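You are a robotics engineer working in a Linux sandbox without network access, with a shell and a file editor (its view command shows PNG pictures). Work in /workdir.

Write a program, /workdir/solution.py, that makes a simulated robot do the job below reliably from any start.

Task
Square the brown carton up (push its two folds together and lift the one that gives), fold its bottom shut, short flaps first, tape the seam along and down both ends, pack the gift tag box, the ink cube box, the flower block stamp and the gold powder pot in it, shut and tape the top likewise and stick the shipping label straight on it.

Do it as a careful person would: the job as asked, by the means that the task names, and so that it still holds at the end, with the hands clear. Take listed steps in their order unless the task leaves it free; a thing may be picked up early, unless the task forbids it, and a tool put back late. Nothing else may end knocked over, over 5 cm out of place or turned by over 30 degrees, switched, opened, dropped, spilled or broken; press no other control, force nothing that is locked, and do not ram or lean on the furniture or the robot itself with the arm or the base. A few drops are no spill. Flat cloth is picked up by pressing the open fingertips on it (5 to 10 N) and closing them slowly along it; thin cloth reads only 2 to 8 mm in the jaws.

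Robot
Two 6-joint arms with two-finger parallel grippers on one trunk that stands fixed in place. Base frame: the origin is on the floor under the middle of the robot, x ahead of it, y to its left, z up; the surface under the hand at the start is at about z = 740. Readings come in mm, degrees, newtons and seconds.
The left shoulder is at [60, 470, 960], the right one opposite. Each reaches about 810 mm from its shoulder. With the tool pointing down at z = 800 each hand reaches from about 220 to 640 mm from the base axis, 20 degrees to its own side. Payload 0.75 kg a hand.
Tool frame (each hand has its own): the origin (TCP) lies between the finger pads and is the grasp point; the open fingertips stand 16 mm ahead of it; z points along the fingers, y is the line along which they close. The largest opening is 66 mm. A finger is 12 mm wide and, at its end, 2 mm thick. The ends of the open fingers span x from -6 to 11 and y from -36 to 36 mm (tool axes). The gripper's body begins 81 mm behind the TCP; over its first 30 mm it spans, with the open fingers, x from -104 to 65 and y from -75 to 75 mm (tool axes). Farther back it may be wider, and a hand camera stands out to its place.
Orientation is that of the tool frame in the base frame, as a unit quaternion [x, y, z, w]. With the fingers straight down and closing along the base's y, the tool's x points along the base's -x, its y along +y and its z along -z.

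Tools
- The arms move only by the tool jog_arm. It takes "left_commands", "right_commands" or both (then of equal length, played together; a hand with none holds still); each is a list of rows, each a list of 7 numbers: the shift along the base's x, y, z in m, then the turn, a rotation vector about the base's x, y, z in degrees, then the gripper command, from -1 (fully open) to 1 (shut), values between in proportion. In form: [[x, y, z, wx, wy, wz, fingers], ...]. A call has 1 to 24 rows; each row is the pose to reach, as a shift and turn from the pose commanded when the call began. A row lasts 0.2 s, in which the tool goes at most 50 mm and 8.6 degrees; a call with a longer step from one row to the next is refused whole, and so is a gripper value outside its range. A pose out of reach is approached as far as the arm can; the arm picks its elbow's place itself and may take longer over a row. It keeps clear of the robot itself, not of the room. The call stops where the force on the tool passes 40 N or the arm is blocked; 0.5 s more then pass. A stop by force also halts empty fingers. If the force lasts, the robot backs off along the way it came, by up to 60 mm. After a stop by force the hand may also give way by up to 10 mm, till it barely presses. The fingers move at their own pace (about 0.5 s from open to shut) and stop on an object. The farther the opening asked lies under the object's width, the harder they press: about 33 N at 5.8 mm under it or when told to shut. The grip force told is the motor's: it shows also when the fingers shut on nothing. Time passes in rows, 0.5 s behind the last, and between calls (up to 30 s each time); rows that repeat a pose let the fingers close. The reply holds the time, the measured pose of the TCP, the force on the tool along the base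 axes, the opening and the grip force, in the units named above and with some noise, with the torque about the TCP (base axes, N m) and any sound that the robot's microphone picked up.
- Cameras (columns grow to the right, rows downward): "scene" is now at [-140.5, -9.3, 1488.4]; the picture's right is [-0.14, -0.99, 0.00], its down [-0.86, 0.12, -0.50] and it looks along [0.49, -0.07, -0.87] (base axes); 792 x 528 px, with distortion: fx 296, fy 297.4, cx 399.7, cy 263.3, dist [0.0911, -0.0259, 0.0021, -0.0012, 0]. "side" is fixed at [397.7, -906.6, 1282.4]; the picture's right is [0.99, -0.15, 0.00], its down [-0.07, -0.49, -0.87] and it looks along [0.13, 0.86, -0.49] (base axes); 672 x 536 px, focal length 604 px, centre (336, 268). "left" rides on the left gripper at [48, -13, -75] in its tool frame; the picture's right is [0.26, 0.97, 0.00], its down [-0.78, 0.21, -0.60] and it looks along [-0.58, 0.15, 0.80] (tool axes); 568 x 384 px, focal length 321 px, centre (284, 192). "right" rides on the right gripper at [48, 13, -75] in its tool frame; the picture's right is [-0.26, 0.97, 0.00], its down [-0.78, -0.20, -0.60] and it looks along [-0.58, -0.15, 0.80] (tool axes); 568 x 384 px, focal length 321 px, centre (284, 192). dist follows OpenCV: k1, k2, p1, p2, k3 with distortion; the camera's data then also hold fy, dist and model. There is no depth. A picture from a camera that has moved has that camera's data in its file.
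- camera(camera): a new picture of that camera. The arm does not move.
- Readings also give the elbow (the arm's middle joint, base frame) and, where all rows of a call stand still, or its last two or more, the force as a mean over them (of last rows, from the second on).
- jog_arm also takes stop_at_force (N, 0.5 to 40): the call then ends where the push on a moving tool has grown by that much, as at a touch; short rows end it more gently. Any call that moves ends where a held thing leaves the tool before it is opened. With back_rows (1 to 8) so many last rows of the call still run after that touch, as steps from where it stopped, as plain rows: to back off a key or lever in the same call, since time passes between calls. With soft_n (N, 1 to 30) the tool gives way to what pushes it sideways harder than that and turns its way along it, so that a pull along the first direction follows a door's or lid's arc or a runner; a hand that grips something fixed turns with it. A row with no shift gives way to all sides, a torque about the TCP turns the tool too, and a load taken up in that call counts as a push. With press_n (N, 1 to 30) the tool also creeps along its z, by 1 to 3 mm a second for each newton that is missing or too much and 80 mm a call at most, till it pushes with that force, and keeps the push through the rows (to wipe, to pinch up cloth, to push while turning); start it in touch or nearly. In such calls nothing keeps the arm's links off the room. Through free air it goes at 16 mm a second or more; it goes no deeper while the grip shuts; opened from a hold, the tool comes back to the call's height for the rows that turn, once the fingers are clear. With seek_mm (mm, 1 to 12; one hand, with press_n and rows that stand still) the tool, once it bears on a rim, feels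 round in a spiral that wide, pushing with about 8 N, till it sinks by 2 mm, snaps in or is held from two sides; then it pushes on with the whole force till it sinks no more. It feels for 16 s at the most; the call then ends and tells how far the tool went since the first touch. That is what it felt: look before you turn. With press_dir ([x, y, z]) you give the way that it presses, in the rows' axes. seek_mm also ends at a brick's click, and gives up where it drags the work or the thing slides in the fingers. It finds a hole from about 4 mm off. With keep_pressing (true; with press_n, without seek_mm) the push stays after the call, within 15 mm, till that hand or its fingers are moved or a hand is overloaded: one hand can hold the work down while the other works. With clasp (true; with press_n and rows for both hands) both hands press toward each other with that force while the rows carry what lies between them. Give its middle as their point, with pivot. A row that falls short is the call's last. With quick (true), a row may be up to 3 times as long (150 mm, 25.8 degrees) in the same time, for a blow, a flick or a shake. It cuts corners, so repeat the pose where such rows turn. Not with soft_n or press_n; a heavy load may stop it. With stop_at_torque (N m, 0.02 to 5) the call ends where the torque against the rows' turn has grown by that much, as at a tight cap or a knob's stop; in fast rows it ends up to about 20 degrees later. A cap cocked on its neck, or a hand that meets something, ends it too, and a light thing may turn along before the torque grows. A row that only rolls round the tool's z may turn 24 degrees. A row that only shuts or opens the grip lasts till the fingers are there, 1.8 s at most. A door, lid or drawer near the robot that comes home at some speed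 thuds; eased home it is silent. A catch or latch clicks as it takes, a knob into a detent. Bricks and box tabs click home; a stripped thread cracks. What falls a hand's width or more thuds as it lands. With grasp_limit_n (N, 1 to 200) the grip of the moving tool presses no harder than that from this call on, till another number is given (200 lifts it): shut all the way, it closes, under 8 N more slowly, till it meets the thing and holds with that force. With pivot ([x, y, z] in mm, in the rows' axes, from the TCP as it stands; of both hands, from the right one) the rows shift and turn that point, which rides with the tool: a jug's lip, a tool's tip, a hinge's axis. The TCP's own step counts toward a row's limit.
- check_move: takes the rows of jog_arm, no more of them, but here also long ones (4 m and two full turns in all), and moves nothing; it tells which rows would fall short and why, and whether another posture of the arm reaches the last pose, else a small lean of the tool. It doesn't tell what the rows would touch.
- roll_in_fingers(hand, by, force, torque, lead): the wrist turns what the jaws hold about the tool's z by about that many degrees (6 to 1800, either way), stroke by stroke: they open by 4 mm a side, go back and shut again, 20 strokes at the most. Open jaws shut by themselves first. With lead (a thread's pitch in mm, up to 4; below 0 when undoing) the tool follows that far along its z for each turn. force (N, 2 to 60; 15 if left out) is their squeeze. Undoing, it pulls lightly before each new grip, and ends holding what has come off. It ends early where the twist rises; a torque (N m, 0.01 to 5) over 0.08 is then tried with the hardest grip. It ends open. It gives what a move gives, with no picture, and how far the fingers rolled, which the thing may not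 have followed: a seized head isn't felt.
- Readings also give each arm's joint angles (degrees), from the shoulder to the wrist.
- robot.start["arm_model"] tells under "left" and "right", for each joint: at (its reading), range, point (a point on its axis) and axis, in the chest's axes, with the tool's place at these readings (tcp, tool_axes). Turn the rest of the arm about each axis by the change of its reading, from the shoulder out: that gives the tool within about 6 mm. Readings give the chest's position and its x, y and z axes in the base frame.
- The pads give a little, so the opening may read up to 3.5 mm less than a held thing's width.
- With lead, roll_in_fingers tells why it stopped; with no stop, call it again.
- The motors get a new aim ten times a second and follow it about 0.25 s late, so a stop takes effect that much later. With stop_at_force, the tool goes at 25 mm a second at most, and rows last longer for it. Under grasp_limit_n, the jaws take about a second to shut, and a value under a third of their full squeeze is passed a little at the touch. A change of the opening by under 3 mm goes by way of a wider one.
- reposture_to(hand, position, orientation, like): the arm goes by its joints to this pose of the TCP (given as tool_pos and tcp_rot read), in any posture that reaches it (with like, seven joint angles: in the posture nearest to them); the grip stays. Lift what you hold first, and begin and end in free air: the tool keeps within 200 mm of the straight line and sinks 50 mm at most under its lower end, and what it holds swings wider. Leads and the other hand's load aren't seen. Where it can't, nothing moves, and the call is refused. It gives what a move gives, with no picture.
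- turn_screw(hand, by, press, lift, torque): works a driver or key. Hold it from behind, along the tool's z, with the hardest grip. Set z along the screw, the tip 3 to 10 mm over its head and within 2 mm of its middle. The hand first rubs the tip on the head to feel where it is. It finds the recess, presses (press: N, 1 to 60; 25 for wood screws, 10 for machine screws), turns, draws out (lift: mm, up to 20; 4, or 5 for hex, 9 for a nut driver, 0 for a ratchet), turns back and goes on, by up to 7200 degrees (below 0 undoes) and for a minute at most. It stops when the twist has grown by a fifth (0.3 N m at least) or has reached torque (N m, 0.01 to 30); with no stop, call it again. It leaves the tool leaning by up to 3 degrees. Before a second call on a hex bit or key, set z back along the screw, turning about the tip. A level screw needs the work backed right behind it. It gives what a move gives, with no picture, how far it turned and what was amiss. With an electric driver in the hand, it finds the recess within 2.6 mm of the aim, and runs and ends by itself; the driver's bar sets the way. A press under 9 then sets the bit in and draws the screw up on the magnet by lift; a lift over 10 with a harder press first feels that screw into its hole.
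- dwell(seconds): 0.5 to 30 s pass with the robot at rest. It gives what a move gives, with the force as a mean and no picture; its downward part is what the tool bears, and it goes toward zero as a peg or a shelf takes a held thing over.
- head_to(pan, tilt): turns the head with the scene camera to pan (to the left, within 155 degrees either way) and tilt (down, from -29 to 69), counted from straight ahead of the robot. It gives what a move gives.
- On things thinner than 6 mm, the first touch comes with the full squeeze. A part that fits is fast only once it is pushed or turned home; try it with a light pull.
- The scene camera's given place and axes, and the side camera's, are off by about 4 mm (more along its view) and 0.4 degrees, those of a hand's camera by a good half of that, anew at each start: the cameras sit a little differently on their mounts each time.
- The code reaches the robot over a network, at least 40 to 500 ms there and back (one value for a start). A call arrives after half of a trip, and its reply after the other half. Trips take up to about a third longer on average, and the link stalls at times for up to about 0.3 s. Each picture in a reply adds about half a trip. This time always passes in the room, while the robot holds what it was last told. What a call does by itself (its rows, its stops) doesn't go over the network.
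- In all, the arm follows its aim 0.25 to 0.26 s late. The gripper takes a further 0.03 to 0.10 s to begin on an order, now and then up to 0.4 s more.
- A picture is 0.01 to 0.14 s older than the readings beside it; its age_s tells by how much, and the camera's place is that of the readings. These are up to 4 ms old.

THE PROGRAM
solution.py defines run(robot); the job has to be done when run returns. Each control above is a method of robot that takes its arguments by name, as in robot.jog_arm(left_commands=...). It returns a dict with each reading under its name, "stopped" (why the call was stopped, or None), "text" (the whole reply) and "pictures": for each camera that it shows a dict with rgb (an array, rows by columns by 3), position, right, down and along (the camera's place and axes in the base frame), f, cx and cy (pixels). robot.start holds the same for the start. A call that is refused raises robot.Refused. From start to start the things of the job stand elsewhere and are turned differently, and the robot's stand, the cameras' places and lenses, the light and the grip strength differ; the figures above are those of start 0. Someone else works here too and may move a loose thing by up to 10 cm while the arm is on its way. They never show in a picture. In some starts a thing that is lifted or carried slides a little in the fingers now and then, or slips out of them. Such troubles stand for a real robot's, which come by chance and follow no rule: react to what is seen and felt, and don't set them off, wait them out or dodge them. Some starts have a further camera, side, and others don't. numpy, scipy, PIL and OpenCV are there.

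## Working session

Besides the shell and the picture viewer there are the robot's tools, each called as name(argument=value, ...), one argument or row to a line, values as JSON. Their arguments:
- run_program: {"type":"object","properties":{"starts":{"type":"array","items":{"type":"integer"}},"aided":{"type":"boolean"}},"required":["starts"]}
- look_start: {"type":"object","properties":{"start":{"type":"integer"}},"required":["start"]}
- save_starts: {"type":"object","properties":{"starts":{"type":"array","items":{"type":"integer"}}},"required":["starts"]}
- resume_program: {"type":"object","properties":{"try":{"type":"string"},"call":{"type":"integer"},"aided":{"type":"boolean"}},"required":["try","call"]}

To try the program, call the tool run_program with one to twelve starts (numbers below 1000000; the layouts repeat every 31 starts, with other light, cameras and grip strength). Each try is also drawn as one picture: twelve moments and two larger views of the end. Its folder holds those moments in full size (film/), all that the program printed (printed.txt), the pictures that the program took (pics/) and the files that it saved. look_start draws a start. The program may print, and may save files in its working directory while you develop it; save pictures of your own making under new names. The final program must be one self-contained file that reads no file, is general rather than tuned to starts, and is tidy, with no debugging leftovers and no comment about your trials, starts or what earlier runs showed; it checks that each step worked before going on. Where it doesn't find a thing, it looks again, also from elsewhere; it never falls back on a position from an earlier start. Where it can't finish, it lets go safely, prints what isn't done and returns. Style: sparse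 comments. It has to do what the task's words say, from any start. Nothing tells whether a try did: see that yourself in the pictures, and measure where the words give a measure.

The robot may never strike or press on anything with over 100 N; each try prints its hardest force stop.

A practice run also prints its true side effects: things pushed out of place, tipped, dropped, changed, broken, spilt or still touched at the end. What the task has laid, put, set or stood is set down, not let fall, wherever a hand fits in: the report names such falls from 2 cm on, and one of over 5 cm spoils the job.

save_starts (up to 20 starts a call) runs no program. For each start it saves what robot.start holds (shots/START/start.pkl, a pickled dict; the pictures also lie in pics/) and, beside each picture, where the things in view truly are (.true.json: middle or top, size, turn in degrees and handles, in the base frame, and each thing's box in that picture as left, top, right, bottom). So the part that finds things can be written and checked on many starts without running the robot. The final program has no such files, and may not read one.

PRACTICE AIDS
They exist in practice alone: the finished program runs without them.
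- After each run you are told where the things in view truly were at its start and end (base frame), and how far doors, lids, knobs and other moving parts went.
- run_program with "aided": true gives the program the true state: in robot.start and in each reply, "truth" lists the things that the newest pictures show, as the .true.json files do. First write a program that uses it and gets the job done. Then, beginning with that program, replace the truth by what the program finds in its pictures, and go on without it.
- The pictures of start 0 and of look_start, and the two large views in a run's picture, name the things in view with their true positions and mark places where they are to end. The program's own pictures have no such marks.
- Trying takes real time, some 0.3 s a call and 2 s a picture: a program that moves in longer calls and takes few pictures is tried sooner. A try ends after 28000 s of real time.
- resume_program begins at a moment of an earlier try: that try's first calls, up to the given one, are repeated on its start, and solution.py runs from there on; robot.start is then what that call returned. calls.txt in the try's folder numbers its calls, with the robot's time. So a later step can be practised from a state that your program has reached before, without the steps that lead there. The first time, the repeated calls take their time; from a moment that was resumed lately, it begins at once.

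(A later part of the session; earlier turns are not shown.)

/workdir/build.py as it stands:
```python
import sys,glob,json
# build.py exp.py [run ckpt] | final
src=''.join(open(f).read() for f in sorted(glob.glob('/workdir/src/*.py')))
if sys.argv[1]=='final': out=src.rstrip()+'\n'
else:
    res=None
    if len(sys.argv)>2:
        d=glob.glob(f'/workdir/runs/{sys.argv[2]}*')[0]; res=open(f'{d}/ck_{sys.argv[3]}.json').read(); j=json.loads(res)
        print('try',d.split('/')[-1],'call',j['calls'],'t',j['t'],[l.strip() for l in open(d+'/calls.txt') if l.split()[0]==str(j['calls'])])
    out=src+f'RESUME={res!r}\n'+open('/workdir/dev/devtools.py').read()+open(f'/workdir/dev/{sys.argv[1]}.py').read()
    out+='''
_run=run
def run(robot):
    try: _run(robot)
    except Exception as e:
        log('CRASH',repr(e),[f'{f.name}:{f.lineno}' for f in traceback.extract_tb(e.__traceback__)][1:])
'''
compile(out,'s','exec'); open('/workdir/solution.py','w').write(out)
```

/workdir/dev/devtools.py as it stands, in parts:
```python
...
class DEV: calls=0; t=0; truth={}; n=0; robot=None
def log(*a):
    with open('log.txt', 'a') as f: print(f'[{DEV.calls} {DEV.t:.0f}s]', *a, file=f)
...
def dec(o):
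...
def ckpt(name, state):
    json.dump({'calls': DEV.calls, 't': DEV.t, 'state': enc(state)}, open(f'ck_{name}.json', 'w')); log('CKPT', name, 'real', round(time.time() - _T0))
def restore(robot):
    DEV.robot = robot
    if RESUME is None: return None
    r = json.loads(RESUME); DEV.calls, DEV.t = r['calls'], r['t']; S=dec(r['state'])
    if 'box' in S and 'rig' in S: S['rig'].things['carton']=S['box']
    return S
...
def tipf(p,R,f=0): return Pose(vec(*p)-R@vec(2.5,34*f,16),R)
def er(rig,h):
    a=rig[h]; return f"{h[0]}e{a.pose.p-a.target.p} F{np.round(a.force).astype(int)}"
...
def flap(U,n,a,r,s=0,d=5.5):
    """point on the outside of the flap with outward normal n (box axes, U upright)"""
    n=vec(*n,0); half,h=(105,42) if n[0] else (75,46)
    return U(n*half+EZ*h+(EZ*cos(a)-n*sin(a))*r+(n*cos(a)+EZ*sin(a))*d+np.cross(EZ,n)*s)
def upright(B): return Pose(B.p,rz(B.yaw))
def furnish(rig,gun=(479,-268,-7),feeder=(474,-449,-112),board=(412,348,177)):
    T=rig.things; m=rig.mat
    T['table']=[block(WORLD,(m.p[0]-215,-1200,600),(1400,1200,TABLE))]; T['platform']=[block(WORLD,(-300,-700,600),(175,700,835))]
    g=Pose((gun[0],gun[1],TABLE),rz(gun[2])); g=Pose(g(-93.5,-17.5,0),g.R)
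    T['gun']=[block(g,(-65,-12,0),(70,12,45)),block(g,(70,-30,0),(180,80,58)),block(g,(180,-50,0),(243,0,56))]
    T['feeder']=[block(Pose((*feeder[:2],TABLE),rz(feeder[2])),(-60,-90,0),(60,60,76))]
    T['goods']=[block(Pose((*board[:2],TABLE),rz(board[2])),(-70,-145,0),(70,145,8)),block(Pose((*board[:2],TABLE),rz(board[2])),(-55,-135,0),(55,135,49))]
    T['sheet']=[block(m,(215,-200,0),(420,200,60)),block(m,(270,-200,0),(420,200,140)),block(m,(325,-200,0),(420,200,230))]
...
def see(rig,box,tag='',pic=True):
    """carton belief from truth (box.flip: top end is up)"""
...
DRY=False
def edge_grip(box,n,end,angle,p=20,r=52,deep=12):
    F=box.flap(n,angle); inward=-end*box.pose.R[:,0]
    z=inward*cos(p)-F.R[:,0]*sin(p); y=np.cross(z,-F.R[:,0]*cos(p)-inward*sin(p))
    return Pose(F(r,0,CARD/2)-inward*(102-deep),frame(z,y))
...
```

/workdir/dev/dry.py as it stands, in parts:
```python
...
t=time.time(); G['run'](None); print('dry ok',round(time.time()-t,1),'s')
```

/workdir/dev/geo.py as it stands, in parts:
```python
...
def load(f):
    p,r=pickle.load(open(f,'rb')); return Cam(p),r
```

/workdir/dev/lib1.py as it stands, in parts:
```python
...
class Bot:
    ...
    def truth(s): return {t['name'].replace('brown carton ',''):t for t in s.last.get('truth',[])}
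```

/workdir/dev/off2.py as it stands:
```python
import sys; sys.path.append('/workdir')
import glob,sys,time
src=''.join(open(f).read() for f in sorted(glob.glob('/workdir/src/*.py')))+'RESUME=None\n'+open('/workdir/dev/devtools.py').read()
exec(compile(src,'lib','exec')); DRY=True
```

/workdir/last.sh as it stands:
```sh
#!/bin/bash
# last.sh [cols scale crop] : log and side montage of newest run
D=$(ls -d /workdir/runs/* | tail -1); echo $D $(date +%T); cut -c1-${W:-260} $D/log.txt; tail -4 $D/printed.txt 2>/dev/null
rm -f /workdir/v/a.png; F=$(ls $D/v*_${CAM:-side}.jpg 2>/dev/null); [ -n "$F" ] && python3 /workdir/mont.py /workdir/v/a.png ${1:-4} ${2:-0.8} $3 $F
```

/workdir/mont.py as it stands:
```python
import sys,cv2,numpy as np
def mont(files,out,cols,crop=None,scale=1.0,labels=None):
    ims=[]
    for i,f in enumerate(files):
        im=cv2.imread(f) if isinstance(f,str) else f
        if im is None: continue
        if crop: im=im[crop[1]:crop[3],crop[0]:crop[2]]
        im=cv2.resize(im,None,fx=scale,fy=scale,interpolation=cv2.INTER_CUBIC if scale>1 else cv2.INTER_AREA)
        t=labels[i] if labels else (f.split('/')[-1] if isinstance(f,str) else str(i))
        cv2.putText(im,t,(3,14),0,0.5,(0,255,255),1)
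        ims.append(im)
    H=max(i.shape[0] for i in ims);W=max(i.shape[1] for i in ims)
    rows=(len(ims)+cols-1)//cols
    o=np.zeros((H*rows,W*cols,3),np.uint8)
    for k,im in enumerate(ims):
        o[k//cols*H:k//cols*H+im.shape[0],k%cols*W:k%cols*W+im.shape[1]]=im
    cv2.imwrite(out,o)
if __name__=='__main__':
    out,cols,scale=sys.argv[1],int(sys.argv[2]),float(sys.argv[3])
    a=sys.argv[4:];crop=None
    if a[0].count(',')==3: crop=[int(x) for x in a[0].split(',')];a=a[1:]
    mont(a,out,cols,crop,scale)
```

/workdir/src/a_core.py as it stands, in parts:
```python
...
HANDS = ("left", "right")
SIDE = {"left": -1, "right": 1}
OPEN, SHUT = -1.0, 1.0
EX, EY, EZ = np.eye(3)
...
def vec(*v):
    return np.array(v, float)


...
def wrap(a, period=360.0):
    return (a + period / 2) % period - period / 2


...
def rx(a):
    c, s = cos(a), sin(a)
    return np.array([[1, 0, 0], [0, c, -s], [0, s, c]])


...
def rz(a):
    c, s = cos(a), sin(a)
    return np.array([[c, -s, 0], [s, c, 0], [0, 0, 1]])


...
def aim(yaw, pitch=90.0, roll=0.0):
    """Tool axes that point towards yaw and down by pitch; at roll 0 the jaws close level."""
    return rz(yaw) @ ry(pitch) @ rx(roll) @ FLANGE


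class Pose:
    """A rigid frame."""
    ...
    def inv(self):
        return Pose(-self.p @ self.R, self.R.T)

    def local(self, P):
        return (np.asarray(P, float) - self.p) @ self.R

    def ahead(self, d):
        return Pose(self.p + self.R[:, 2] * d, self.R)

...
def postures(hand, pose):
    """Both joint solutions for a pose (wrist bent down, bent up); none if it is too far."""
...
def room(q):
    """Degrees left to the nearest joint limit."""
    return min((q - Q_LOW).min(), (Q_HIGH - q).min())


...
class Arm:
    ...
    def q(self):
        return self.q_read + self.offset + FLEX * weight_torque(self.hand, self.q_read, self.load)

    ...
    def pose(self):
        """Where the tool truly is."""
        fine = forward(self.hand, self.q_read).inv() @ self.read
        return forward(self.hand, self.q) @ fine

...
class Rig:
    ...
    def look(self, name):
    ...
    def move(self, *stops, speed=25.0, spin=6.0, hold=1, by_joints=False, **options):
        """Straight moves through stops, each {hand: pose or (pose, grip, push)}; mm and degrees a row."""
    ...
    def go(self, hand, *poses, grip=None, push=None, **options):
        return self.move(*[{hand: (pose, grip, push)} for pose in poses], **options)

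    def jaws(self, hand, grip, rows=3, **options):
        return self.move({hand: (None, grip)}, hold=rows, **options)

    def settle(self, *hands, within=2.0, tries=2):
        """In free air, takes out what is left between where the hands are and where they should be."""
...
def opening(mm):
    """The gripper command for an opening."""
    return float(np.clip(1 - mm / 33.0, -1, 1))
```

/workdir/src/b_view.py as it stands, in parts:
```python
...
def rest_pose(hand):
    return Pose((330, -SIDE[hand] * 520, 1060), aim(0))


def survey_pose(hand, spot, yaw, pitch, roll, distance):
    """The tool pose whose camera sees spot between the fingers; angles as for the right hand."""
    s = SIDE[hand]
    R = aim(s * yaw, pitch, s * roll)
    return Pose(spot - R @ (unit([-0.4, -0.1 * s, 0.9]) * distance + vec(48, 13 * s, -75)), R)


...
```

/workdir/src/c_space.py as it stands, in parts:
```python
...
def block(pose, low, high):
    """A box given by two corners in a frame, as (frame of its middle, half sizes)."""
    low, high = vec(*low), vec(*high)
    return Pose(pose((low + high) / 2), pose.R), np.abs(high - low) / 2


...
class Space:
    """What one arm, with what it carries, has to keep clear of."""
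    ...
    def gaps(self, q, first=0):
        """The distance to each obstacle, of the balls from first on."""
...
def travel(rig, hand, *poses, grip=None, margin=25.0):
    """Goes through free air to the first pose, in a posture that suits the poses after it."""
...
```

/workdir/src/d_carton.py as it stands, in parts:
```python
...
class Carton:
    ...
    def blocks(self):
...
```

View /workdir/v/a.png

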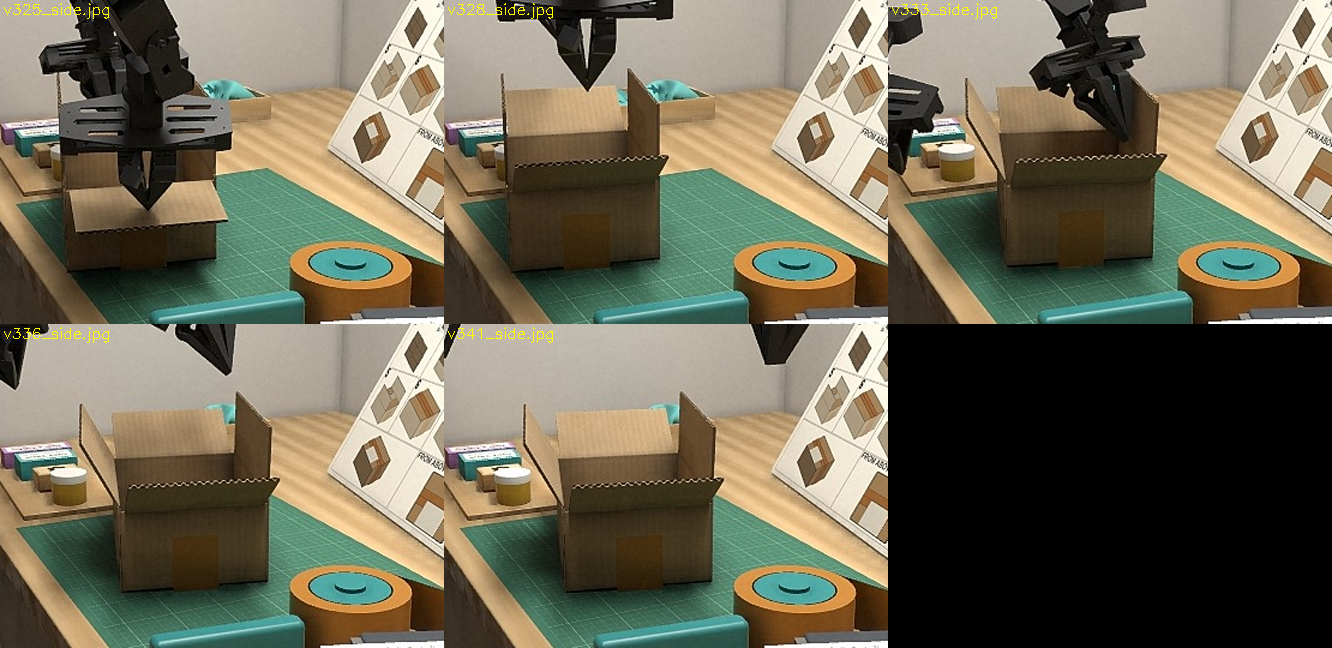

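```bash
cd /workdir && grep -n "" runs/052_start1/calls.txt | sed -n '326,334p'; cat > dev/f26.py <<'EOF'
def run(robot):
    S=restore(robot); rig=S['rig']; L=rig['left']; R=rig['right']; box=S['box']; furnish(rig)
    box.flip=rx(180); box.pose=Pose(box.pose.p,box.pose.R@rz(180))
    for k in box.flaps: box.flaps[k]=0 if k[1]>0 else 90
    see(rig,box,pic=False)
    for pair in (((-1,0),(1,0)),((0,1),(0,-1))):
        U=box.pose=upright(box.pose)
        def at(h,a,r,d):
            n=pair[h=='right']; return tipf(box.flap(n,a)(r,0,-d),aim(*({'left':(-85,60),'right':(70,60)} if pair[0][0] else {'left':(-75,58),'right':(65,58)})[h]))
        path=[(0,105,30),(0,62,30 if pair[0][0] else 22),(-15,62,7),(-30,62,5),(-45,60,4),(-60,58,4),(-85,54,3),(-105,52,3)]
        for h in HANDS: travel(rig,h,*[at(h,*p) for p in path],grip=SHUT,margin=15)
        if pair[0][0]: rig.move(*[{h:at(h,*p) for h in HANDS} for p in path[1:]],speed=10)
        else:
            ckpt('long',S)
            for p in path[1:]: rig.move({h:at(h,*p) for h in HANDS},speed=10); see(rig,box); box.pose=U
        rig.move(*[{h:at(h,*p) for h in HANDS} for p in [(-70,60,4),(-40,75,10),(-25,115,10)]],speed=15)
        for n in pair: box.flaps[n,1]=-55
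        see(rig,box)
    travel(rig,'right',rest_pose('right')); travel(rig,'left',survey_pose('left',vec(412,330,760),0,90,0,300),grip=OPEN); rig.look('left'); see(rig,box)
    ckpt('spread',S)
EOF
python3 build.py f26 051 flipped; python3 dev/dry.py
```

```text
326:326 521.6 s jog_arm
327:327 521.9 s camera
328:328 522.3 s camera
329:329 524.8 s jog_arm
330:330 527.9 s jog_arm
331:331 532.9 s jog_arm
332:332 533.1 s camera
333:333 533.5 s camera
334:334 536.6 s jog_arm
try 051_start1 call 317 t 498.3 ['317 499.1 s camera']
CKPT long
  run:1074 l:carton 10
  run:1074 l:carton -9; r:carton 9
  run:1074 l:carton -10; r:carton -10
  run:1075 l:carton -8; r:carton 2
CKPT spread
dry ok 0.5 s
```

resume_program(
  try="051_start1",
  call=317,
  aided=true,
)

```text
start 1: the program ran to its end; ended at 558 s after 40 calls; force stops 0; side effects: none; picture: runs/053_start1/film.png
truly, at the start (base frame, mm): brown carton middle [486.0, 75.0, 742.0], turned -84.0 degrees; gift tag box middle [414.0, 386.0, 763.0], turned 177.0 degrees; brown carton inside top [446.0, 71.0, 818.0], turned -84.0 degrees; ink cube box middle [417.0, 456.0, 761.0], turned 177.0 degrees; flower block stamp middle [410.0, 312.0, 761.0], turned 177.0 degrees; gold powder pot middle [407.0, 240.0, 768.0], turned 177.0 degrees; shipping label middle [450.0, -440.0, 815.0], turned -112.0 degrees; brown carton back bottom flap middle [417.0, -82.0, 751.0], turned to 0.0 degrees (shut 90.0, open 0.0); brown carton right bottom flap middle [424.0, -112.0, 744.0], turned to -0.0 degrees (shut 90.0, open 0.0); brown carton front bottom flap middle [402.0, 67.0, 742.0], turned to 0.0 degrees (shut 90.0, open 0.0); brown carton left bottom flap middle [403.0, 97.0, 748.0], turned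 to 0.0 degrees (shut 90.0, open 0.0); brown carton back wall middle [500.0, -74.0, 751.0], turned to 178.0 degrees (shut 90.0, open 0.0); brown carton right wall middle [503.0, -104.0, 744.0], turned to 2.0 degrees (shut 90.0, open 0.0); brown carton left wall middle [483.0, 105.0, 748.0], turned to 2.0 degrees (shut 90.0, open 0.0); brown carton back top flap middle [584.0, -66.0, 751.0], turned to 0.0 degrees (shut 90.0, open 0.0); order board middle [412.0, 348.0, 744.0], turned 177.0 degrees
truly, at the end (base frame, mm): brown carton middle [489.0, 6.0, 787.0], turned -108.0 degrees; gift tag box middle [414.0, 386.0, 763.0], turned 177.0 degrees; brown carton inside top [416.0, 29.0, 748.0], turned -108.0 degrees; ink cube box middle [417.0, 456.0, 761.0], turned 177.0 degrees; flower block stamp middle [410.0, 312.0, 761.0], turned 177.0 degrees; gold powder pot middle [407.0, 240.0, 768.0], turned 177.0 degrees; shipping label middle [450.0, -440.0, 815.0], turned -112.0 degrees; brown carton left top flap middle [455.0, 157.0, 852.0], turned to -52.8 degrees (shut 90.0, open 0.0); order board middle [412.0, 348.0, 744.0], turned 177.0 degrees; brown carton left wall middle [447.0, 128.0, 787.0], turned to 87.4 degrees (shut 90.0, open 0.0); brown carton back top flap middle [311.0, 56.0, 856.0], turned to -53.5 degrees (shut 90.0, open 0.0); brown carton back wall middle [340.0, 46.0, 787.0], turned to 92.6 degrees (shut 90.0, open 0.0); brown carton left bottom flap middle [437.0, 91.0, 745.0], turned to 89.7 degrees (shut 90.0, open 0.0); label feeder middle [474.0, -449.0, 777.0], turned -112.0 degrees; brown carton back bottom flap middle [377.0, 35.0, 742.0], turned to 90.0 degrees (shut 90.0, open 0.0); brown carton front top flap middle [517.0, -3.0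, 857.0], turned to -51.3 degrees (shut 90.0, open 0.0)
truly, parts that move: brown carton back bottom flap turns from 90 (shut) to 0 (open) degrees: 0 at the start, 0 to 90.1 on the way, 90 at the end; brown carton right bottom flap turns from 90 (shut) to 0 (open) degrees: -0 at the start, -0 to 89.8 on the way, 89.7 at the end; brown carton front bottom flap turns from 90 (shut) to 0 (open) degrees: 0 at the start, 0 to 90.1 on the way, 90 at the end; brown carton left bottom flap turns from 90 (shut) to 0 (open) degrees: 0 at the start, 0 to 89.8 on the way, 89.7 at the end; brown carton back wall turns from 90 (shut) to 0 (open) degrees: 178 at the start, 92.6 to 178 on the way, 92.6 at the end; brown carton right wall turns from 90 (shut) to 0 (open) degrees: 2 at the start, 2 to 87.4 on the way, 87.4 at the end; brown carton left wall turns from 90 (shut) to 0 (open) degrees: 2 at the start, 2 to 87.4 on the way, 87.4 at the end; brown carton back top flap turns from 90 (shut) to 0 (open) degrees: 0 at the start, -100.2 to 0.4 on the way, -53.5 at the end
```

```bash
cd /workdir && W=400 ./last.sh 4 0.9 150,150,520,420
```

```text
/workdir/runs/053_start1 20:08:13
[318 498s]  th87 B[90 90 ? ?] T[0 -0 0 0 box [420.9  31.7 787.2] y-104 [0.0, 0.0, 1.0] | le[-0.7 -1.7  2.4] F[ 4 -4 -6] re[ 0.5 -0.   0.1] F[-5 -1  2]
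[326 521s]  th87 B[90 90 ? 90] T[-53 -53 0 0 box [419.5  29.3 787.2] y-104 [0.0, 0.0, 1.0] | le[1.5 0.2 3.2] F[ 0  1 -5] re[ 1.4  0.3 -0.2] F[ 1  0 -5]
[328 527s] CKPT long real 46
[331 529s]  th87 B[90 ? 90 90] T[-53 -53 0 0 box [420.   29.7 787.2] y-104 [-0.0, -0.0, 1.0] | le[ 0.5 -0.2 -1.6] F[ 1 -2  3] re[-0.5 -1.   0.1] F[0 1 4]
[334 532s]  th87 B[90 ? 90 90] T[-53 -53 -9 -9 box [414.   26.6 787.3] y-107 [-0.0, -0.0, 1.0] | le[-3.3 -3.3 -0.1] F[-14   9   0] re[ 7.9 -3.7  0.8] F[10 11 -1]
[337 534s]  th87 B[90 ? 90 90] T[-53 -53 -22 -20 box [414.2  25.  787.2] y-107 [-0.0, -0.0, 1.0] | le[-5.5 -5.3  1.6] F[-16  11   0] re[12.2 -5.1  3.4] F[10  9 -1]
[340 536s]  th87 B[90 ? 90 90] T[-53 -53 -35 -33 box [415.   25.3 787.3] y-107 [-0.0, -0.0, 1.0] | le[-5.9 -6.   5.9] F[-16  11   2] re[10.3 -2.8  7. ] F[ 4 -2  8]
[343 538s]  th87 B[? 90 90 90] T[-53 -53 -47 -48 box [414.6  25.1 787.2] y-107 [0.0, 0.0, 1.0] | le[-5.1 -6.6 11.1] F[-14   8   4] re[ 9.5 -1.5  9.3] F[5 1 8]
[346 541s]  th87 B[? 90 90 90] T[-53 -53 -71 -79 box [414.6  25.1 787.2] y-107 [0.0, 0.0, 1.0] | le[-0.8 -6.3 15.8] F[-10   6   6] re[5.6 0.9 8. ] F[3 1 8]
[349 543s]  th87 B[90 90 90 90] T[-53 ? -96 -100 box [414.2  26.2 787.4] y-107 [0.0, 0.0, 1.0] | le[ 1.4 -3.5 11.1] F[ 5 -5  7] re[2.  1.7 7.4] F[2 1 8]
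[352 547s]  th87 B[90 ? 90 90] T[-53 -53 -51 -54 box [414.7  26.1 787.2] y-107 [-0.0, -0.0, 1.0] | le[ 1.4 -2.1 -6.6] F[-10  10  -3] re[0.4 0.5 0.7] F[ 0  1 -6]
[357 557s]  th87 B[90 ? ? 90] T[-53 ? -51 -54 box [415.3  26.1 787.2] y-106 [0.0, -0.0, 1.0] | le[0.8 1.1 0.2] F[ 5 -4 -1] re[ 0.3  0.1 -2.4] F[ 7 -1  1]
[357 557s] CKPT spread real 113
```

View /workdir/v/a.png

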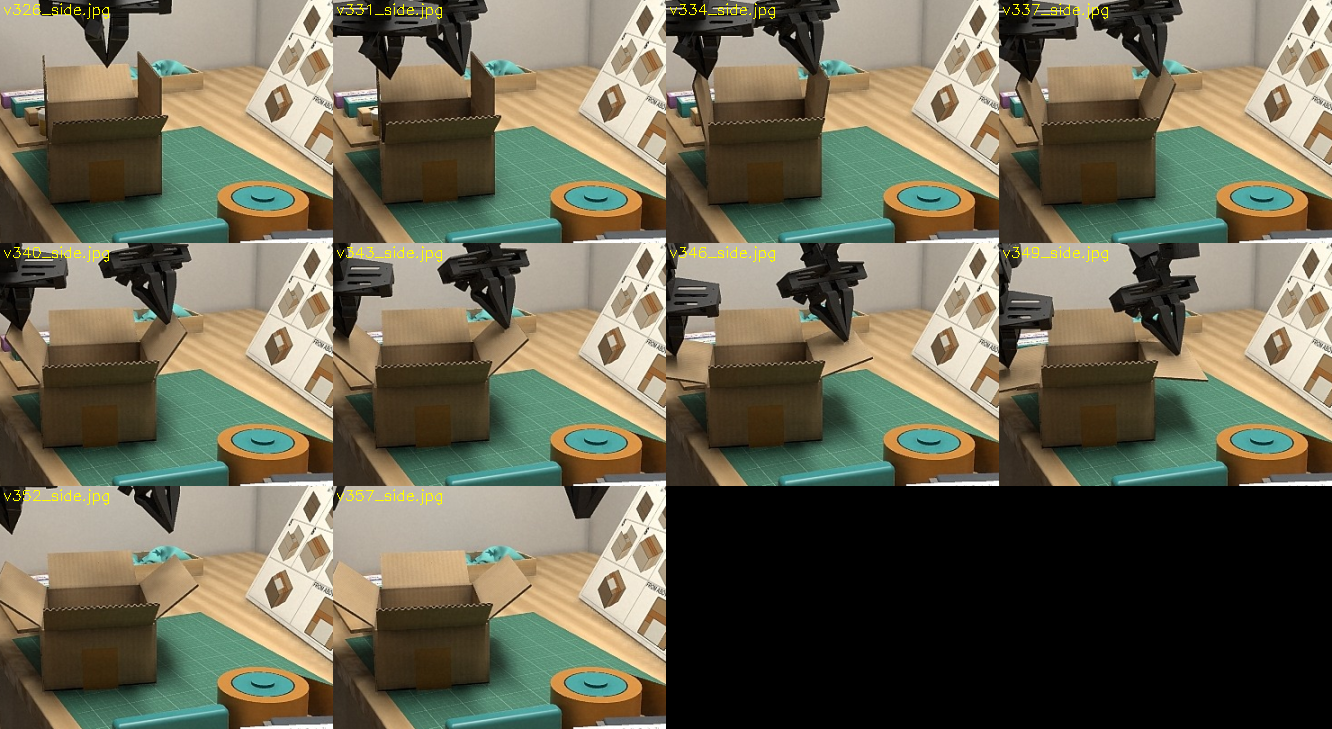

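```bash
cd /workdir && cat > dev/k6.py <<'EOF'
exec(open('/workdir/dev/off2.py').read())
import itertools
S=dec(json.load(open(glob.glob('/workdir/runs/051*/ck_flipped.json')[0]))['state']); rig=S['rig']; box=S['box']; rig.things={'carton':box}
U=box.pose=Pose((420,32,787),rz(-104))
for k in box.flaps: box.flaps[k]=90 if k[1]<0 else -52
w,top=42,774
sp=Space(rig,'left',other=False,width=w+10)
for az in (0,180,90,-90):
  for p in (90,78,66):
    print('az',az,'pitch',p)
    for y in (45,30,15,0,-15,-30,-45):
        row=''
        for x in range(-75,76,15):
            P=tipf(vec(*U(x,y,0)[:2],top-13),U.R@aim(az,p)); qs=[q for q in postures('left',P) if room(q)>3 and q[2]>20]
            if not qs or not [q for q in postures('left',P+EZ*130) if room(q)>3 and q[2]>17]: row+='   .'
            else: row+=f'{sp.gaps(qs[0]).min():4.0f}'
        print(f'{y:4d}',row)
EOF
python3 - <<'EOF'
s=open('/workdir/dev/k6.py').read()
s=s.replace("for k in box.flaps: box.flaps[k]=90 if k[1]<0 else -52","for k in box.flaps: box.flaps[k]=180 if k[1]<0 else -52\nbox.blocks=lambda b=box.blocks(): b[0::3]+b[1::3]")
open('/workdir/dev/k6.py','w').write(s)
EOF
python3 dev/k6.py > /tmp/o.txt; split -l 24 /tmp/o.txt /tmp/o_; paste /tmp/o_aa /tmp/o_ab /tmp/o_ac /tmp/o_ad | expand -t 52
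```

```text
az 0 pitch 90                                       az 180 pitch 90                                     az 90 pitch 90                                      az -90 pitch 90
  45  -10 -10 -10   .   .   .   .   .   .   .   .     45  -10 -10 -10 -10   .   .   .   .   .   .   .     45  -14  -3  -2   .   .   .   .   .   .   .   .     45  -14  -3   1   1   .   .   .   .   .   .   .
  30   -4  -4  -4  -4  -4   .   .   .   .   .   .     30   -4  -4  -4  -4  -4   .   .   .   .   .   .     30  -14  -3   1   1   1   .   .   .   .   .   .     30  -14  -3  11  11  11   .   .   .   .   .   .
  15    4  11  11  11  11  11   .   .   .   .   .     15    2   5  11  11  11  11  11   .   .   .   .     15  -14  -3  10  10  10  10   .   .   .   .   .     15  -14  -3  11  20  20  20  20   .   .   .   .
   0    4  14  23  25  25  25  25  23   .   .   .      0    2   5  14  23  25  25  25  25   .   .   .      0  -14  -3  11  20  20  20  20   .   .   .   .      0  -14  -3  11  20  20  20  20  20   .   .   .
 -15    4  11  11  11  11  11  11  11  11   .   .    -15    2   5  11  11  11  11  11  11  11   .   .    -15  -14  -3  11  20  20  20  20  20  11   .   .    -15  -14  -3  10  10  10  10  10  10  10   .   .
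 -30   -4  -4  -4  -4  -4  -4  -4  -4  -4  -4   .    -30   -4  -4  -4  -4  -4  -4  -4  -4  -4  -4   .    -30  -14  -3  11  11  11  11  11  11  11  -3   .    -30  -14  -3   1   1   1   1   1   1   1  -3   .
 -45  -10 -10 -10 -10 -10 -10 -10 -10 -10 -10 -10    -45  -10 -10 -10 -10 -10 -10 -10 -10 -10 -10 -10    -45  -14  -3   1   1   1   1   1   1   1  -3 -14    -45  -14  -3  -2  -2  -2  -2  -2  -2  -2  -3 -14
az 0 pitch 78                                       az 180 pitch 78                                     az 90 pitch 78                                      az -90 pitch 78
  45  -15 -12 -12 -12 -12 -12   .   .   .   .   .     45  -12   .   .   .   .   .   .   .   .   .   .     45  -13  -4  11  17  17  17  17  17   .   .   .     45    .   .   .   .   .   .   .   .   .   .   .
  30  -15  -9  -4  -4  -4  -4  -4  -4   .   .   .     30   -4  -4   .   .   .   .   .   .   .   .   .     30  -13  -4  11  25  26  26  26  25  11   .   .     30    .   .   .   .   .   .   .   .   .   .   .
  15  -15  -9  -0   9  11  11  11  11  11   .   .     15   11  11  11  11   .   .   .   .   .   .   .     15  -13  -4  11  15  15  15  15  15  11  -4   .     15  -13  -4   .   .   .   .   .   .   .   .   .
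   0  -15  -9  -0   9  18  22  22  22  22  22  18      0   18  22  22  22  22   .   .   .   .   .   .      0  -13  -4   6   6   6   6   6   6   6  -4 -13      0  -13  -4   6   6   .   .   .   .   .   .   .
 -15  -15  -9  -0   9  11  11  11  11  11  11  11    -15   11  11  11  11  11  11   .   .   .   .   .    -15  -13  -4  -3  -3  -3  -3  -3  -3  -3  -4 -13    -15  -13  -4  11  15  15   .   .   .   .   .   .
 -30  -15  -9  -4  -4  -4  -4  -4  -4  -4  -4  -4    -30   -4  -4  -4  -4  -4  -4  -4   .   .   .   .    -30  -13 -13 -13 -13 -13 -13 -13 -13 -13 -13 -13    -30  -13  -4  11  25  26  26  26   .   .   .   .
 -45  -15 -12 -12 -12 -12 -12 -12 -12 -12 -12 -12    -45  -12 -12 -12 -12 -12 -12 -12 -12   .   .   .    -45  -13 -12 -12 -12 -12 -12 -12 -12 -12 -12 -13    -45  -13  -4  11  17  17  17  17  17   .   .   .
az 0 pitch 66                                       az 180 pitch 66                                     az 90 pitch 66                                      az -90 pitch 66
  45  -12 -11 -13 -15 -13 -13 -13 -13 -13 -13   .     45    .   .   .   .   .   .   .   .   .   .   .     45  -14  -4   9  17  17  17  17  17   9  -4 -14     45    .   .   .   .   .   .   .   .   .   .   .
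  30  -12  -9  -9 -15  -6  -4  -4  -4  -4  -4  -4     30    .   .   .   .   .   .   .   .   .   .   .     30  -14  -4   2   2   2   2   2   2   2  -4 -14     30    .   .   .   .   .   .   .   .   .   .   .
  15  -12  -9  -9 -15  -6   4   6   6   6   6   6     15    6   .   .   .   .   .   .   .   .   .   .     15  -14  -9  -9  -9  -9  -9  -9  -9  -9  -9 -14     15    .   .   .   .   .   .   .   .   .   .   .
   0  -12  -9  -9 -15  -6   4  15  15  15  15  15      0   15  15   .   .   .   .   .   .   .   .   .      0  -15 -15 -15 -15 -15 -15 -15 -15 -15 -15 -15      0    .   .   .   .   .   .   .   .   .   .   .
 -15  -12  -9  -9 -15  -6   4   6   6   6   6   6    -15    6   6   6   6   .   .   .   .   .   .   .    -15  -14  -6  -6  -6  -6  -6  -6  -6  -6  -6 -14    -15  -14   .   .   .   .   .   .   .   .   .   .
 -30  -12  -9  -9 -15  -6  -4  -4  -4  -4  -4  -4    -30   -4  -4  -4  -4  -4   .   .   .   .   .   .    -30  -14 -12 -12 -12 -12 -12 -12 -12 -12 -12 -14    -30  -14  -4   2   .   .   .   .   .   .   .   .
 -45  -12 -11 -13 -15 -13 -13 -13 -13 -13 -13 -13    -45  -13 -13 -13 -13 -13 -13   .   .   .   .   .    -45  -14 -12 -12 -12 -12 -12 -12 -12 -12 -12 -14    -45  -14  -4   9  17   .   .   .   .   .   .   .
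```

```bash
cd /workdir && cat > dev/f27.py <<'EOF'
GOODS={'ink cube box':((104,38,26),(47,-24),0,78,0),'gift tag box':((84,52,30),(-57,19),0,90,8),'flower block stamp':((62,42,27),(40,39),90,72,0),'gold powder pot':((48,48,41),(-45,-45),-90,78,0)}
def run(robot):
    S=restore(robot); rig=S['rig']; L=rig['left']; R=rig['right']; box=S['box']; furnish(rig)
    U=box.pose=upright(box.pose)
    at={'gift tag box':(414,386),'ink cube box':(417,456),'flower block stamp':(410,312),'gold powder pot':(407,240)}
    rig.things['goods']=rig.things['goods'][:1]
    for n,(size,*_) in GOODS.items(): rig.things[n]=[block(Pose((*at[n],748),rz(177)),(-size[0]/2,-size[1]/2,0),(size[0]/2,size[1]/2,size[2]))]
    for n,(size,spot,az,p,off) in GOODS.items():
        I=Pose((*at[n],748),rz(-3)); g=tipf((off,0,size[2]-15),aim(0,p)); D=Pose((*U(*spot,0)[:2],747),U.R@rz(az)); M=Pose((*U(spot[0]*0.8,spot[1]*0.75,0)[:2],747),D.R)
        travel(rig,'left',I@g+EZ*60,I@g,grip=opening(min(66,size[1]+16))); rig.settle('left',within=1); rig.look('left'); rig.go('left',I@g,speed=12); rig.jaws('left',SHUT); log(n,L.width,er(rig,'left'))
        del rig.things[n]; L.cargo=np.array([(*g.inv()(x,0,size[2]/2),size[1]/2) for x in np.linspace(-1,1,4)*(size[0]-size[1])/2])
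        rig.go('left',I@g+EZ*70,speed=15); rig.look('left')
        travel(rig,'left',M@g+EZ*110,M@g+EZ*60,D@g,margin=15); rig.settle('left',within=1); rig.look('left')
        rig.go('left',M@g+EZ*68,D@g+EZ*42,D@g+EZ*12,speed=12); rig.settle('left',within=1); rig.go('left',D@g,speed=5); log(er(rig,'left'))
        rig.jaws('left',opening(size[1]+7)); L.cargo=None; rig.go('left',D@g+EZ*25,M@g+EZ*120,speed=15); rig.look('left'); see(rig,box); U=box.pose=upright(box.pose)
        if not DRY and n in DEV.truth: t=DEV.truth[n]; log(n,U.local(t['centre'])+EZ*(U.p[2]-size[2]/2),'want',spot,wrap(t['yaw']-U.yaw-az,180),t['tilt'])
    travel(rig,'left',survey_pose('left',U(0,0,-40),40,75,0,280),grip=OPEN); rig.look('left')
    ckpt('packed',S)
EOF
python3 build.py f27 053 spread; python3 dev/dry.py
```

```text
try 053_start1 call 357 t 557.1 ['357 558.2 s camera']
  run:1069 l:goods 10; l:ink cube box 7; l:gift tag box 6
  run:1069 l:goods 10; l:ink cube box -16
ink cube box 0.0 le[ 0. -0.  0.] F[ 5 -4 -1]
  run:1071 l:goods 8
  run:1073 l:carton 6
  run:1073 l:table 1; l:carton -4
le[-0. -0.  0.] F[ 5 -4 -1]
  run:1074 l:table 1; l:carton -4
  run:1069 l:gift tag box 6
  run:1069 l:gift tag box -15
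gift tag box 0.0 le[ 0. -0.  0.] F[ 5 -4 -1]
  run:1071 l:table 11; l:goods 3
  run:1073 l:table 8; l:carton 3
  run:1073 l:table -4; l:carton -9
le[-0. -0.  0.] F[ 5 -4 -1]
  run:1074 l:table -4; l:carton -9
  run:1069 l:goods 11; l:flower block stamp 7; l:gold powder pot 4
  run:1069 l:goods 11; l:flower block stamp -16
flower block stamp 0.0 le[ 0. -0.  0.] F[ 5 -4 -1]
  run:1071 l:goods 6
  run:1073 l:table 12; l:carton 5
  run:1073 l:table -1; l:carton -5
le[-0. -0. -0.] F[ 5 -4 -1]
  run:1074 l:table -1; l:carton -5
  run:1069 l:carton -3; l:gold powder pot 7
  run:1069 l:carton -3; l:gold powder pot -16
gold powder pot 0.0 le[ 0. -0.  0.] F[ 5 -4 -1]
  run:1071 l:goods 10; l:carton 10
  run:1073 l:carton 6
  run:1073 l:table 4; l:carton -1
le[-0. -0.  0.] F[ 5 -4 -1]
  run:1074 l:table 4; l:carton -1
CKPT packed
dry ok 0.8 s
```

resume_program(
  try="053_start1",
  call=357,
  aided=true,
)

```text
start 1: the program ran to its end; ended at 706 s after 88 calls; force stops 0; side effects: none; picture: runs/054_start1/film.png
truly, at the start (base frame, mm): brown carton middle [486.0, 75.0, 742.0], turned -84.0 degrees; gift tag box middle [414.0, 386.0, 763.0], turned 177.0 degrees; brown carton inside top [446.0, 71.0, 818.0], turned -84.0 degrees; ink cube box middle [417.0, 456.0, 761.0], turned 177.0 degrees; flower block stamp middle [410.0, 312.0, 761.0], turned 177.0 degrees; gold powder pot middle [407.0, 240.0, 768.0], turned 177.0 degrees; shipping label middle [450.0, -440.0, 815.0], turned -112.0 degrees; brown carton back bottom flap middle [417.0, -82.0, 751.0], turned to 0.0 degrees (shut 90.0, open 0.0); brown carton right bottom flap middle [424.0, -112.0, 744.0], turned to -0.0 degrees (shut 90.0, open 0.0); brown carton front bottom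 flap middle [402.0, 67.0, 742.0], turned to 0.0 degrees (shut 90.0, open 0.0); brown carton left bottom flap middle [403.0, 97.0, 748.0], turned to 0.0 degrees (shut 90.0, open 0.0); brown carton back wall middle [500.0, -74.0, 751.0], turned to 178.0 degrees (shut 90.0, open 0.0); brown carton right wall middle [503.0, -104.0, 744.0], turned to 2.0 degrees (shut 90.0, open 0.0); brown carton left wall middle [483.0, 105.0, 748.0], turned to 2.0 degrees (shut 90.0, open 0.0); brown carton back top flap middle [584.0, -66.0, 751.0], turned to 0.0 degrees (shut 90.0, open 0.0); order board middle [412.0, 348.0, 744.0], turned 177.0 degrees
truly, at the end (base frame, mm): brown carton middle [470.0, 11.0, 787.0], turned -106.0 degrees; gift tag box middle [420.0, 74.0, 762.0], turned 75.0 degrees; brown carton inside top [397.0, 32.0, 748.0], turned -106.0 degrees; ink cube box middle [360.0, -17.0, 760.0], turned 76.0 degrees; flower block stamp middle [427.0, -21.0, 761.0], turned 164.0 degrees; gold powder pot middle [361.0, 94.0, 768.0], turned -29.0 degrees; shipping label middle [450.0, -440.0, 815.0], turned -112.0 degrees; brown carton back top flap middle [292.0, 56.0, 856.0], turned to -52.8 degrees (shut 90.0, open 0.0); brown carton back wall middle [321.0, 47.0, 787.0], turned to 92.6 degrees (shut 90.0, open 0.0); brown carton left top flap middle [432.0, 161.0, 853.0], turned to -52.3 degrees (shut 90.0, open 0.0); brown carton left wall middle [425.0, 132.0, 787.0], turned to 87.4 degrees (shut 90.0, open 0.0); brown carton back bottom flap middle [358.0, 37.0, 742.0], turned to 90.0 degrees (shut 90.0, open 0.0); brown carton left bottom flap middle [416.0, 95.0, 745.0], turned to 89.7 degrees (shut 90.0, open 0.0); brown carton right top flap middle [359.0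, -103.0, 853.0], turned to -52.2 degrees (shut 90.0, open 0.0); brown carton right wall middle [366.0, -74.0, 787.0], turned to 87.4 degrees (shut 90.0, open 0.0); brown carton right bottom flap middle [375.0, -37.0, 745.0], turned to 89.7 degrees (shut 90.0, open 0.0)
truly, parts that move: brown carton back bottom flap turns from 90 (shut) to 0 (open) degrees: 0 at the start, 0 to 90.1 on the way, 90 at the end; brown carton right bottom flap turns from 90 (shut) to 0 (open) degrees: -0 at the start, -0 to 89.8 on the way, 89.7 at the end; brown carton front bottom flap turns from 90 (shut) to 0 (open) degrees: 0 at the start, 0 to 90.1 on the way, 90 at the end; brown carton left bottom flap turns from 90 (shut) to 0 (open) degrees: 0 at the start, 0 to 89.8 on the way, 89.7 at the end; brown carton back wall turns from 90 (shut) to 0 (open) degrees: 178 at the start, 92.6 to 178 on the way, 92.6 at the end; brown carton right wall turns from 90 (shut) to 0 (open) degrees: 2 at the start, 2 to 87.4 on the way, 87.4 at the end; brown carton left wall turns from 90 (shut) to 0 (open) degrees: 2 at the start, 2 to 87.4 on the way, 87.4 at the end; brown carton back top flap turns from 90 (shut) to 0 (open) degrees: 0 at the start, -100.2 to 0.4 on the way, -52.8 at the end
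```

```bash
cd /workdir && CAM=left W=400 ./last.sh 4 0.6
```

```text
/workdir/runs/054_start1 20:17:06
[363 568s] ink cube box 37.1 le[-0.6 -1.7 -1.1] F[-2 -1  5]
[374 587s] le[-0.7  0.9  3.7] F[ 3 -3  4]
[379 592s]  th87 B[? 90 90 90] T[-53 -53 -51 -54 box [408.1  27.4 787.3] y-107 [0.0, 0.0, 1.0] | le[ 3.6 -0.3  5.4] F[-1  0 -5] re[-2.2 -0.1 -1. ] F[3 0 0]
[379 592s] ink cube box [ 50.5 -23.3 747. ] want (47, -24) 0.024132537521722952 0
[385 605s] gift tag box 50.0 le[-3.   3.9 -1.6] F[ 3 -1 10]
[395 622s] le[-0.2  1.5 -0.8] F[ 0 -1  3]
[400 627s]  th87 B[90 ? 90 90] T[-53 -53 -51 -54 box [409.1  27.6 787.2] y-107 [-0.0, -0.0, 1.0] | le[1.5 0.5 4.1] F[ 0  1 -5] re[-2.8 -0.   0. ] F[1 0 0]
[400 627s] gift tag box [-50.4  12.7 747. ] want (-57, 19) -0.015177554975139174 0
[407 642s] flower block stamp 40.9 le[-2.6  4.7 -2.3] F[-2  1  6]
[416 658s] le[ 1.4 -0.5  2.6] F[ 1 -1  3]
[421 662s]  th87 B[? 90 90 90] T[-53 -53 -51 -53 box [408.5  27.5 787.3] y-107 [0.0, 0.0, 1.0] | le[ 1.3 -0.4  7.8] F[ 0  0 -5] re[-2.9 -0.2  0.4] F[0 1 0]
[421 662s] flower block stamp [ 39.8  42.8 747.5] want (40, 39) -1.1666212601737698 0
[427 675s] gold powder pot 46.2 le[2.3 3.  0.9] F[-2  3  6]
[437 693s] le[ 0.1 -0.1  8.5] F[-1 -1 17]
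[442 698s]  th87 B[90 ? 90 90] T[-52 -52 -50 -53 box [396.   29.1 787.2] y-105 [-0.0, -0.0, 1.0] | le[ 3.   0.9 -1.1] F[-7  8 -2] re[-3.  -0.1  0.6] F[0 0 0]
[442 698s] gold powder pot [-53.7 -50.4 747.5] want (-45, -45) -14.132365377739404 0
[445 706s] CKPT packed real 367
```

View /workdir/v/a.png

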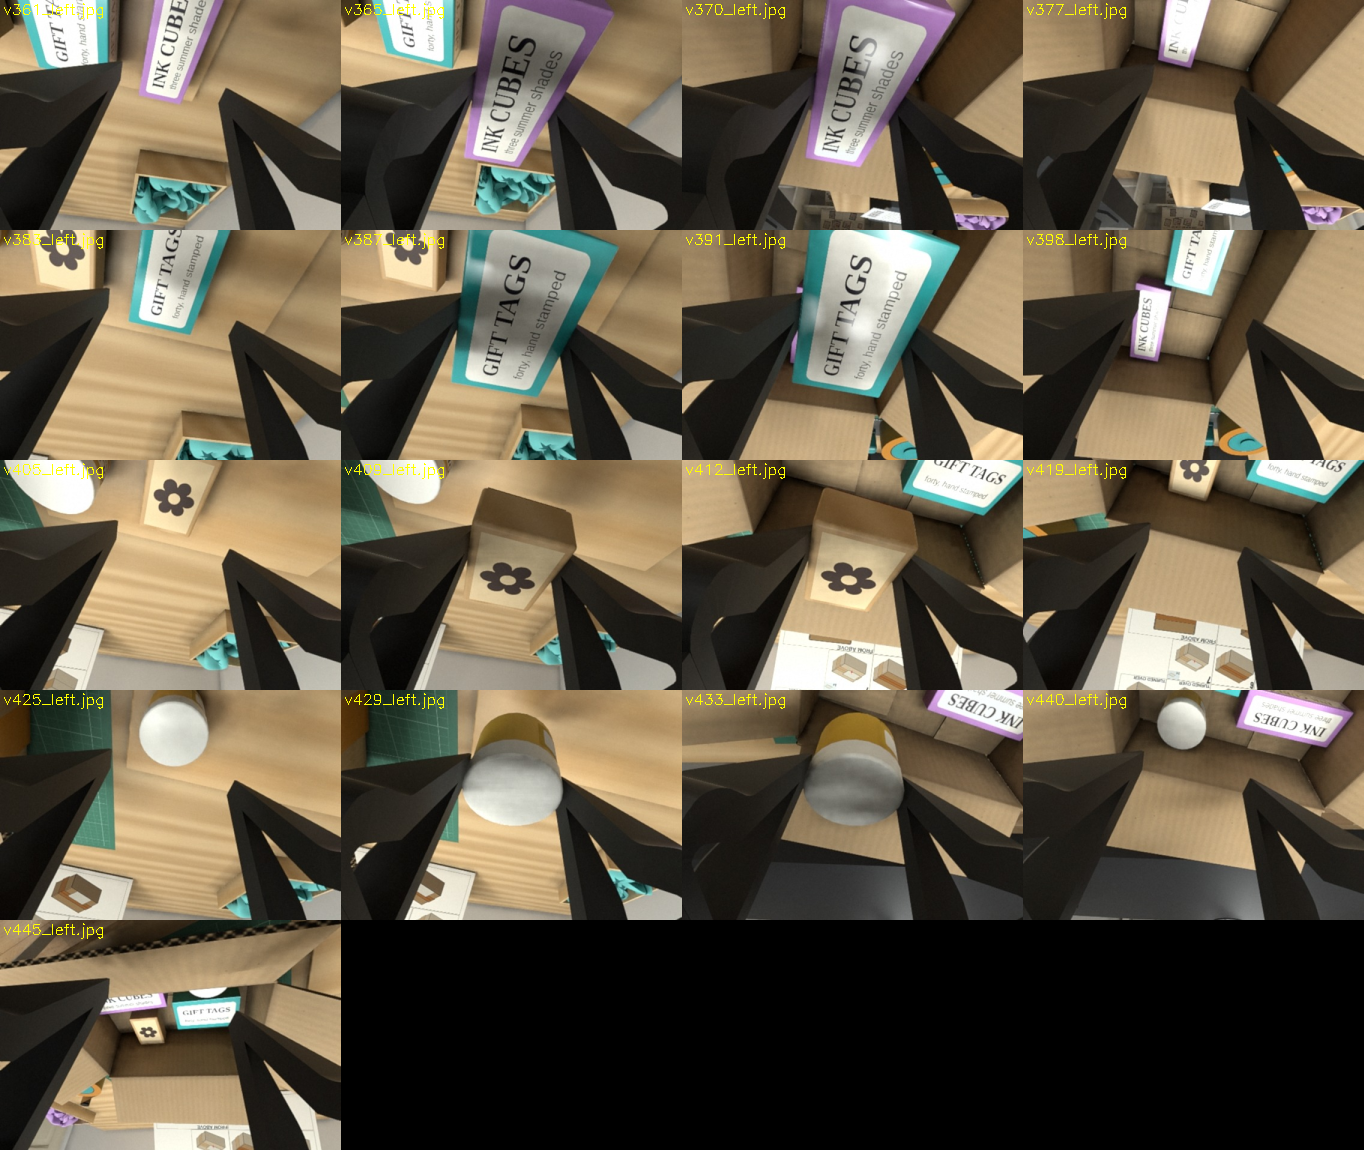

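```bash
cd /workdir && cat > dev/f28.py <<'EOF'
def run(robot):
    S=restore(robot); rig=S['rig']; L=rig['left']; R=rig['right']; box=S['box']; furnish(rig); rig.things['goods']=rig.things['goods'][:1]
    U=box.pose=upright(box.pose)
    def at(h,a,r,d=8): return tipf(box.flap((SIDE[h],0),a)(r,0,d),U.R@aim(90+90*SIDE[h]+(8 if h=='left' else 0),30))
    path=[(-75,75),(-52,62),(-30,54),(0,54),(25,58),(50,55),(80,48),(102,44)]
    for h in HANDS: travel(rig,h,at(h,*path[0]).ahead(-30),*[at(h,*p) for p in path],grip=SHUT,margin=15)
    for part in (path[:3],path[3:5],path[5:]):
        rig.move(*[{h:at(h,*p) for h in HANDS} for p in part],speed=10); see(rig,box); box.pose=U
    rig.go('left',at('left',60,50),at('left',60,50).ahead(-60),speed=15); see(rig,box); U=box.pose=upright(box.pose)
    if DRY: box.flaps[(1,0),1]=100; box.flaps[(-1,0),1]=50
    A=lambda x,z: U@tipf((x,0,z),aim(90,90,0))
    travel(rig,'left',A(-28,125),A(0,36),grip=OPEN,margin=12); rig.go('left',A(-28,100)); rig.settle('left',within=1); rig.go('left',A(-22,75),A(-10,50),A(0,44),A(0,37),speed=8)
    rig.go('right',at('right',60,48),at('right',60,48).ahead(-90),speed=15); see(rig,box); U=box.pose=upright(box.pose)
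    if DRY: box.flaps[(-1,0),1]=95
    ckpt('c',S)
    B=lambda a: edge_grip(box,(0,1),1,a); C=lambda a: edge_grip(box,(0,-1),-1,a)
    a=-50
    travel(rig,'right',B(a).ahead(-45),B(a),B(0),B(40),B(70),grip=opening(40),margin=15); rig.go('right',B(a),speed=12); rig.jaws('right',SHUT); see(rig,box); box.pose=U
    rig.go('right',*[B(a) for a in (-35,-20,0,15,30,42)],speed=8,push=-EZ*3); see(rig,box); box.pose=U
    if DRY: box.flaps[(0,1),1]=42
    rig.go('left',L.target+vec(-8,0,35),speed=12)
    travel(rig,'left',C(a).ahead(-45),C(a),C(0),C(40),C(70),grip=opening(40),margin=15)
    rig.go('right',B(55),B(70),speed=8,push=-EZ*4); see(rig,box); V=box.pose=upright(box.pose)
    rig.go('left',C(a),speed=12); rig.jaws('left',SHUT)
    rig.go('left',*[C(a) for a in (-35,-20,0,15,30,45,60,70)],speed=8,push=-EZ*3); see(rig,box); box.pose=V
    ckpt('e',S)
EOF
python3 build.py f28 054 packed; python3 dev/dry.py
```

```text
try 054_start1 call 445 t 705.5 ['445 705.7 s camera']
  run:1065 l:room 33 q4 4 step 7
  run:1065 r:room 39 q4 4 step 7
  run:1067 l:carton -13; r:carton -12
  run:1068 l:carton -2
  run:1071 l:room 29 q4 4 step 7
CKPT c
  run:1081 l:room 28 q4 4 step 8
CKPT e
dry ok 0.4 s
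```

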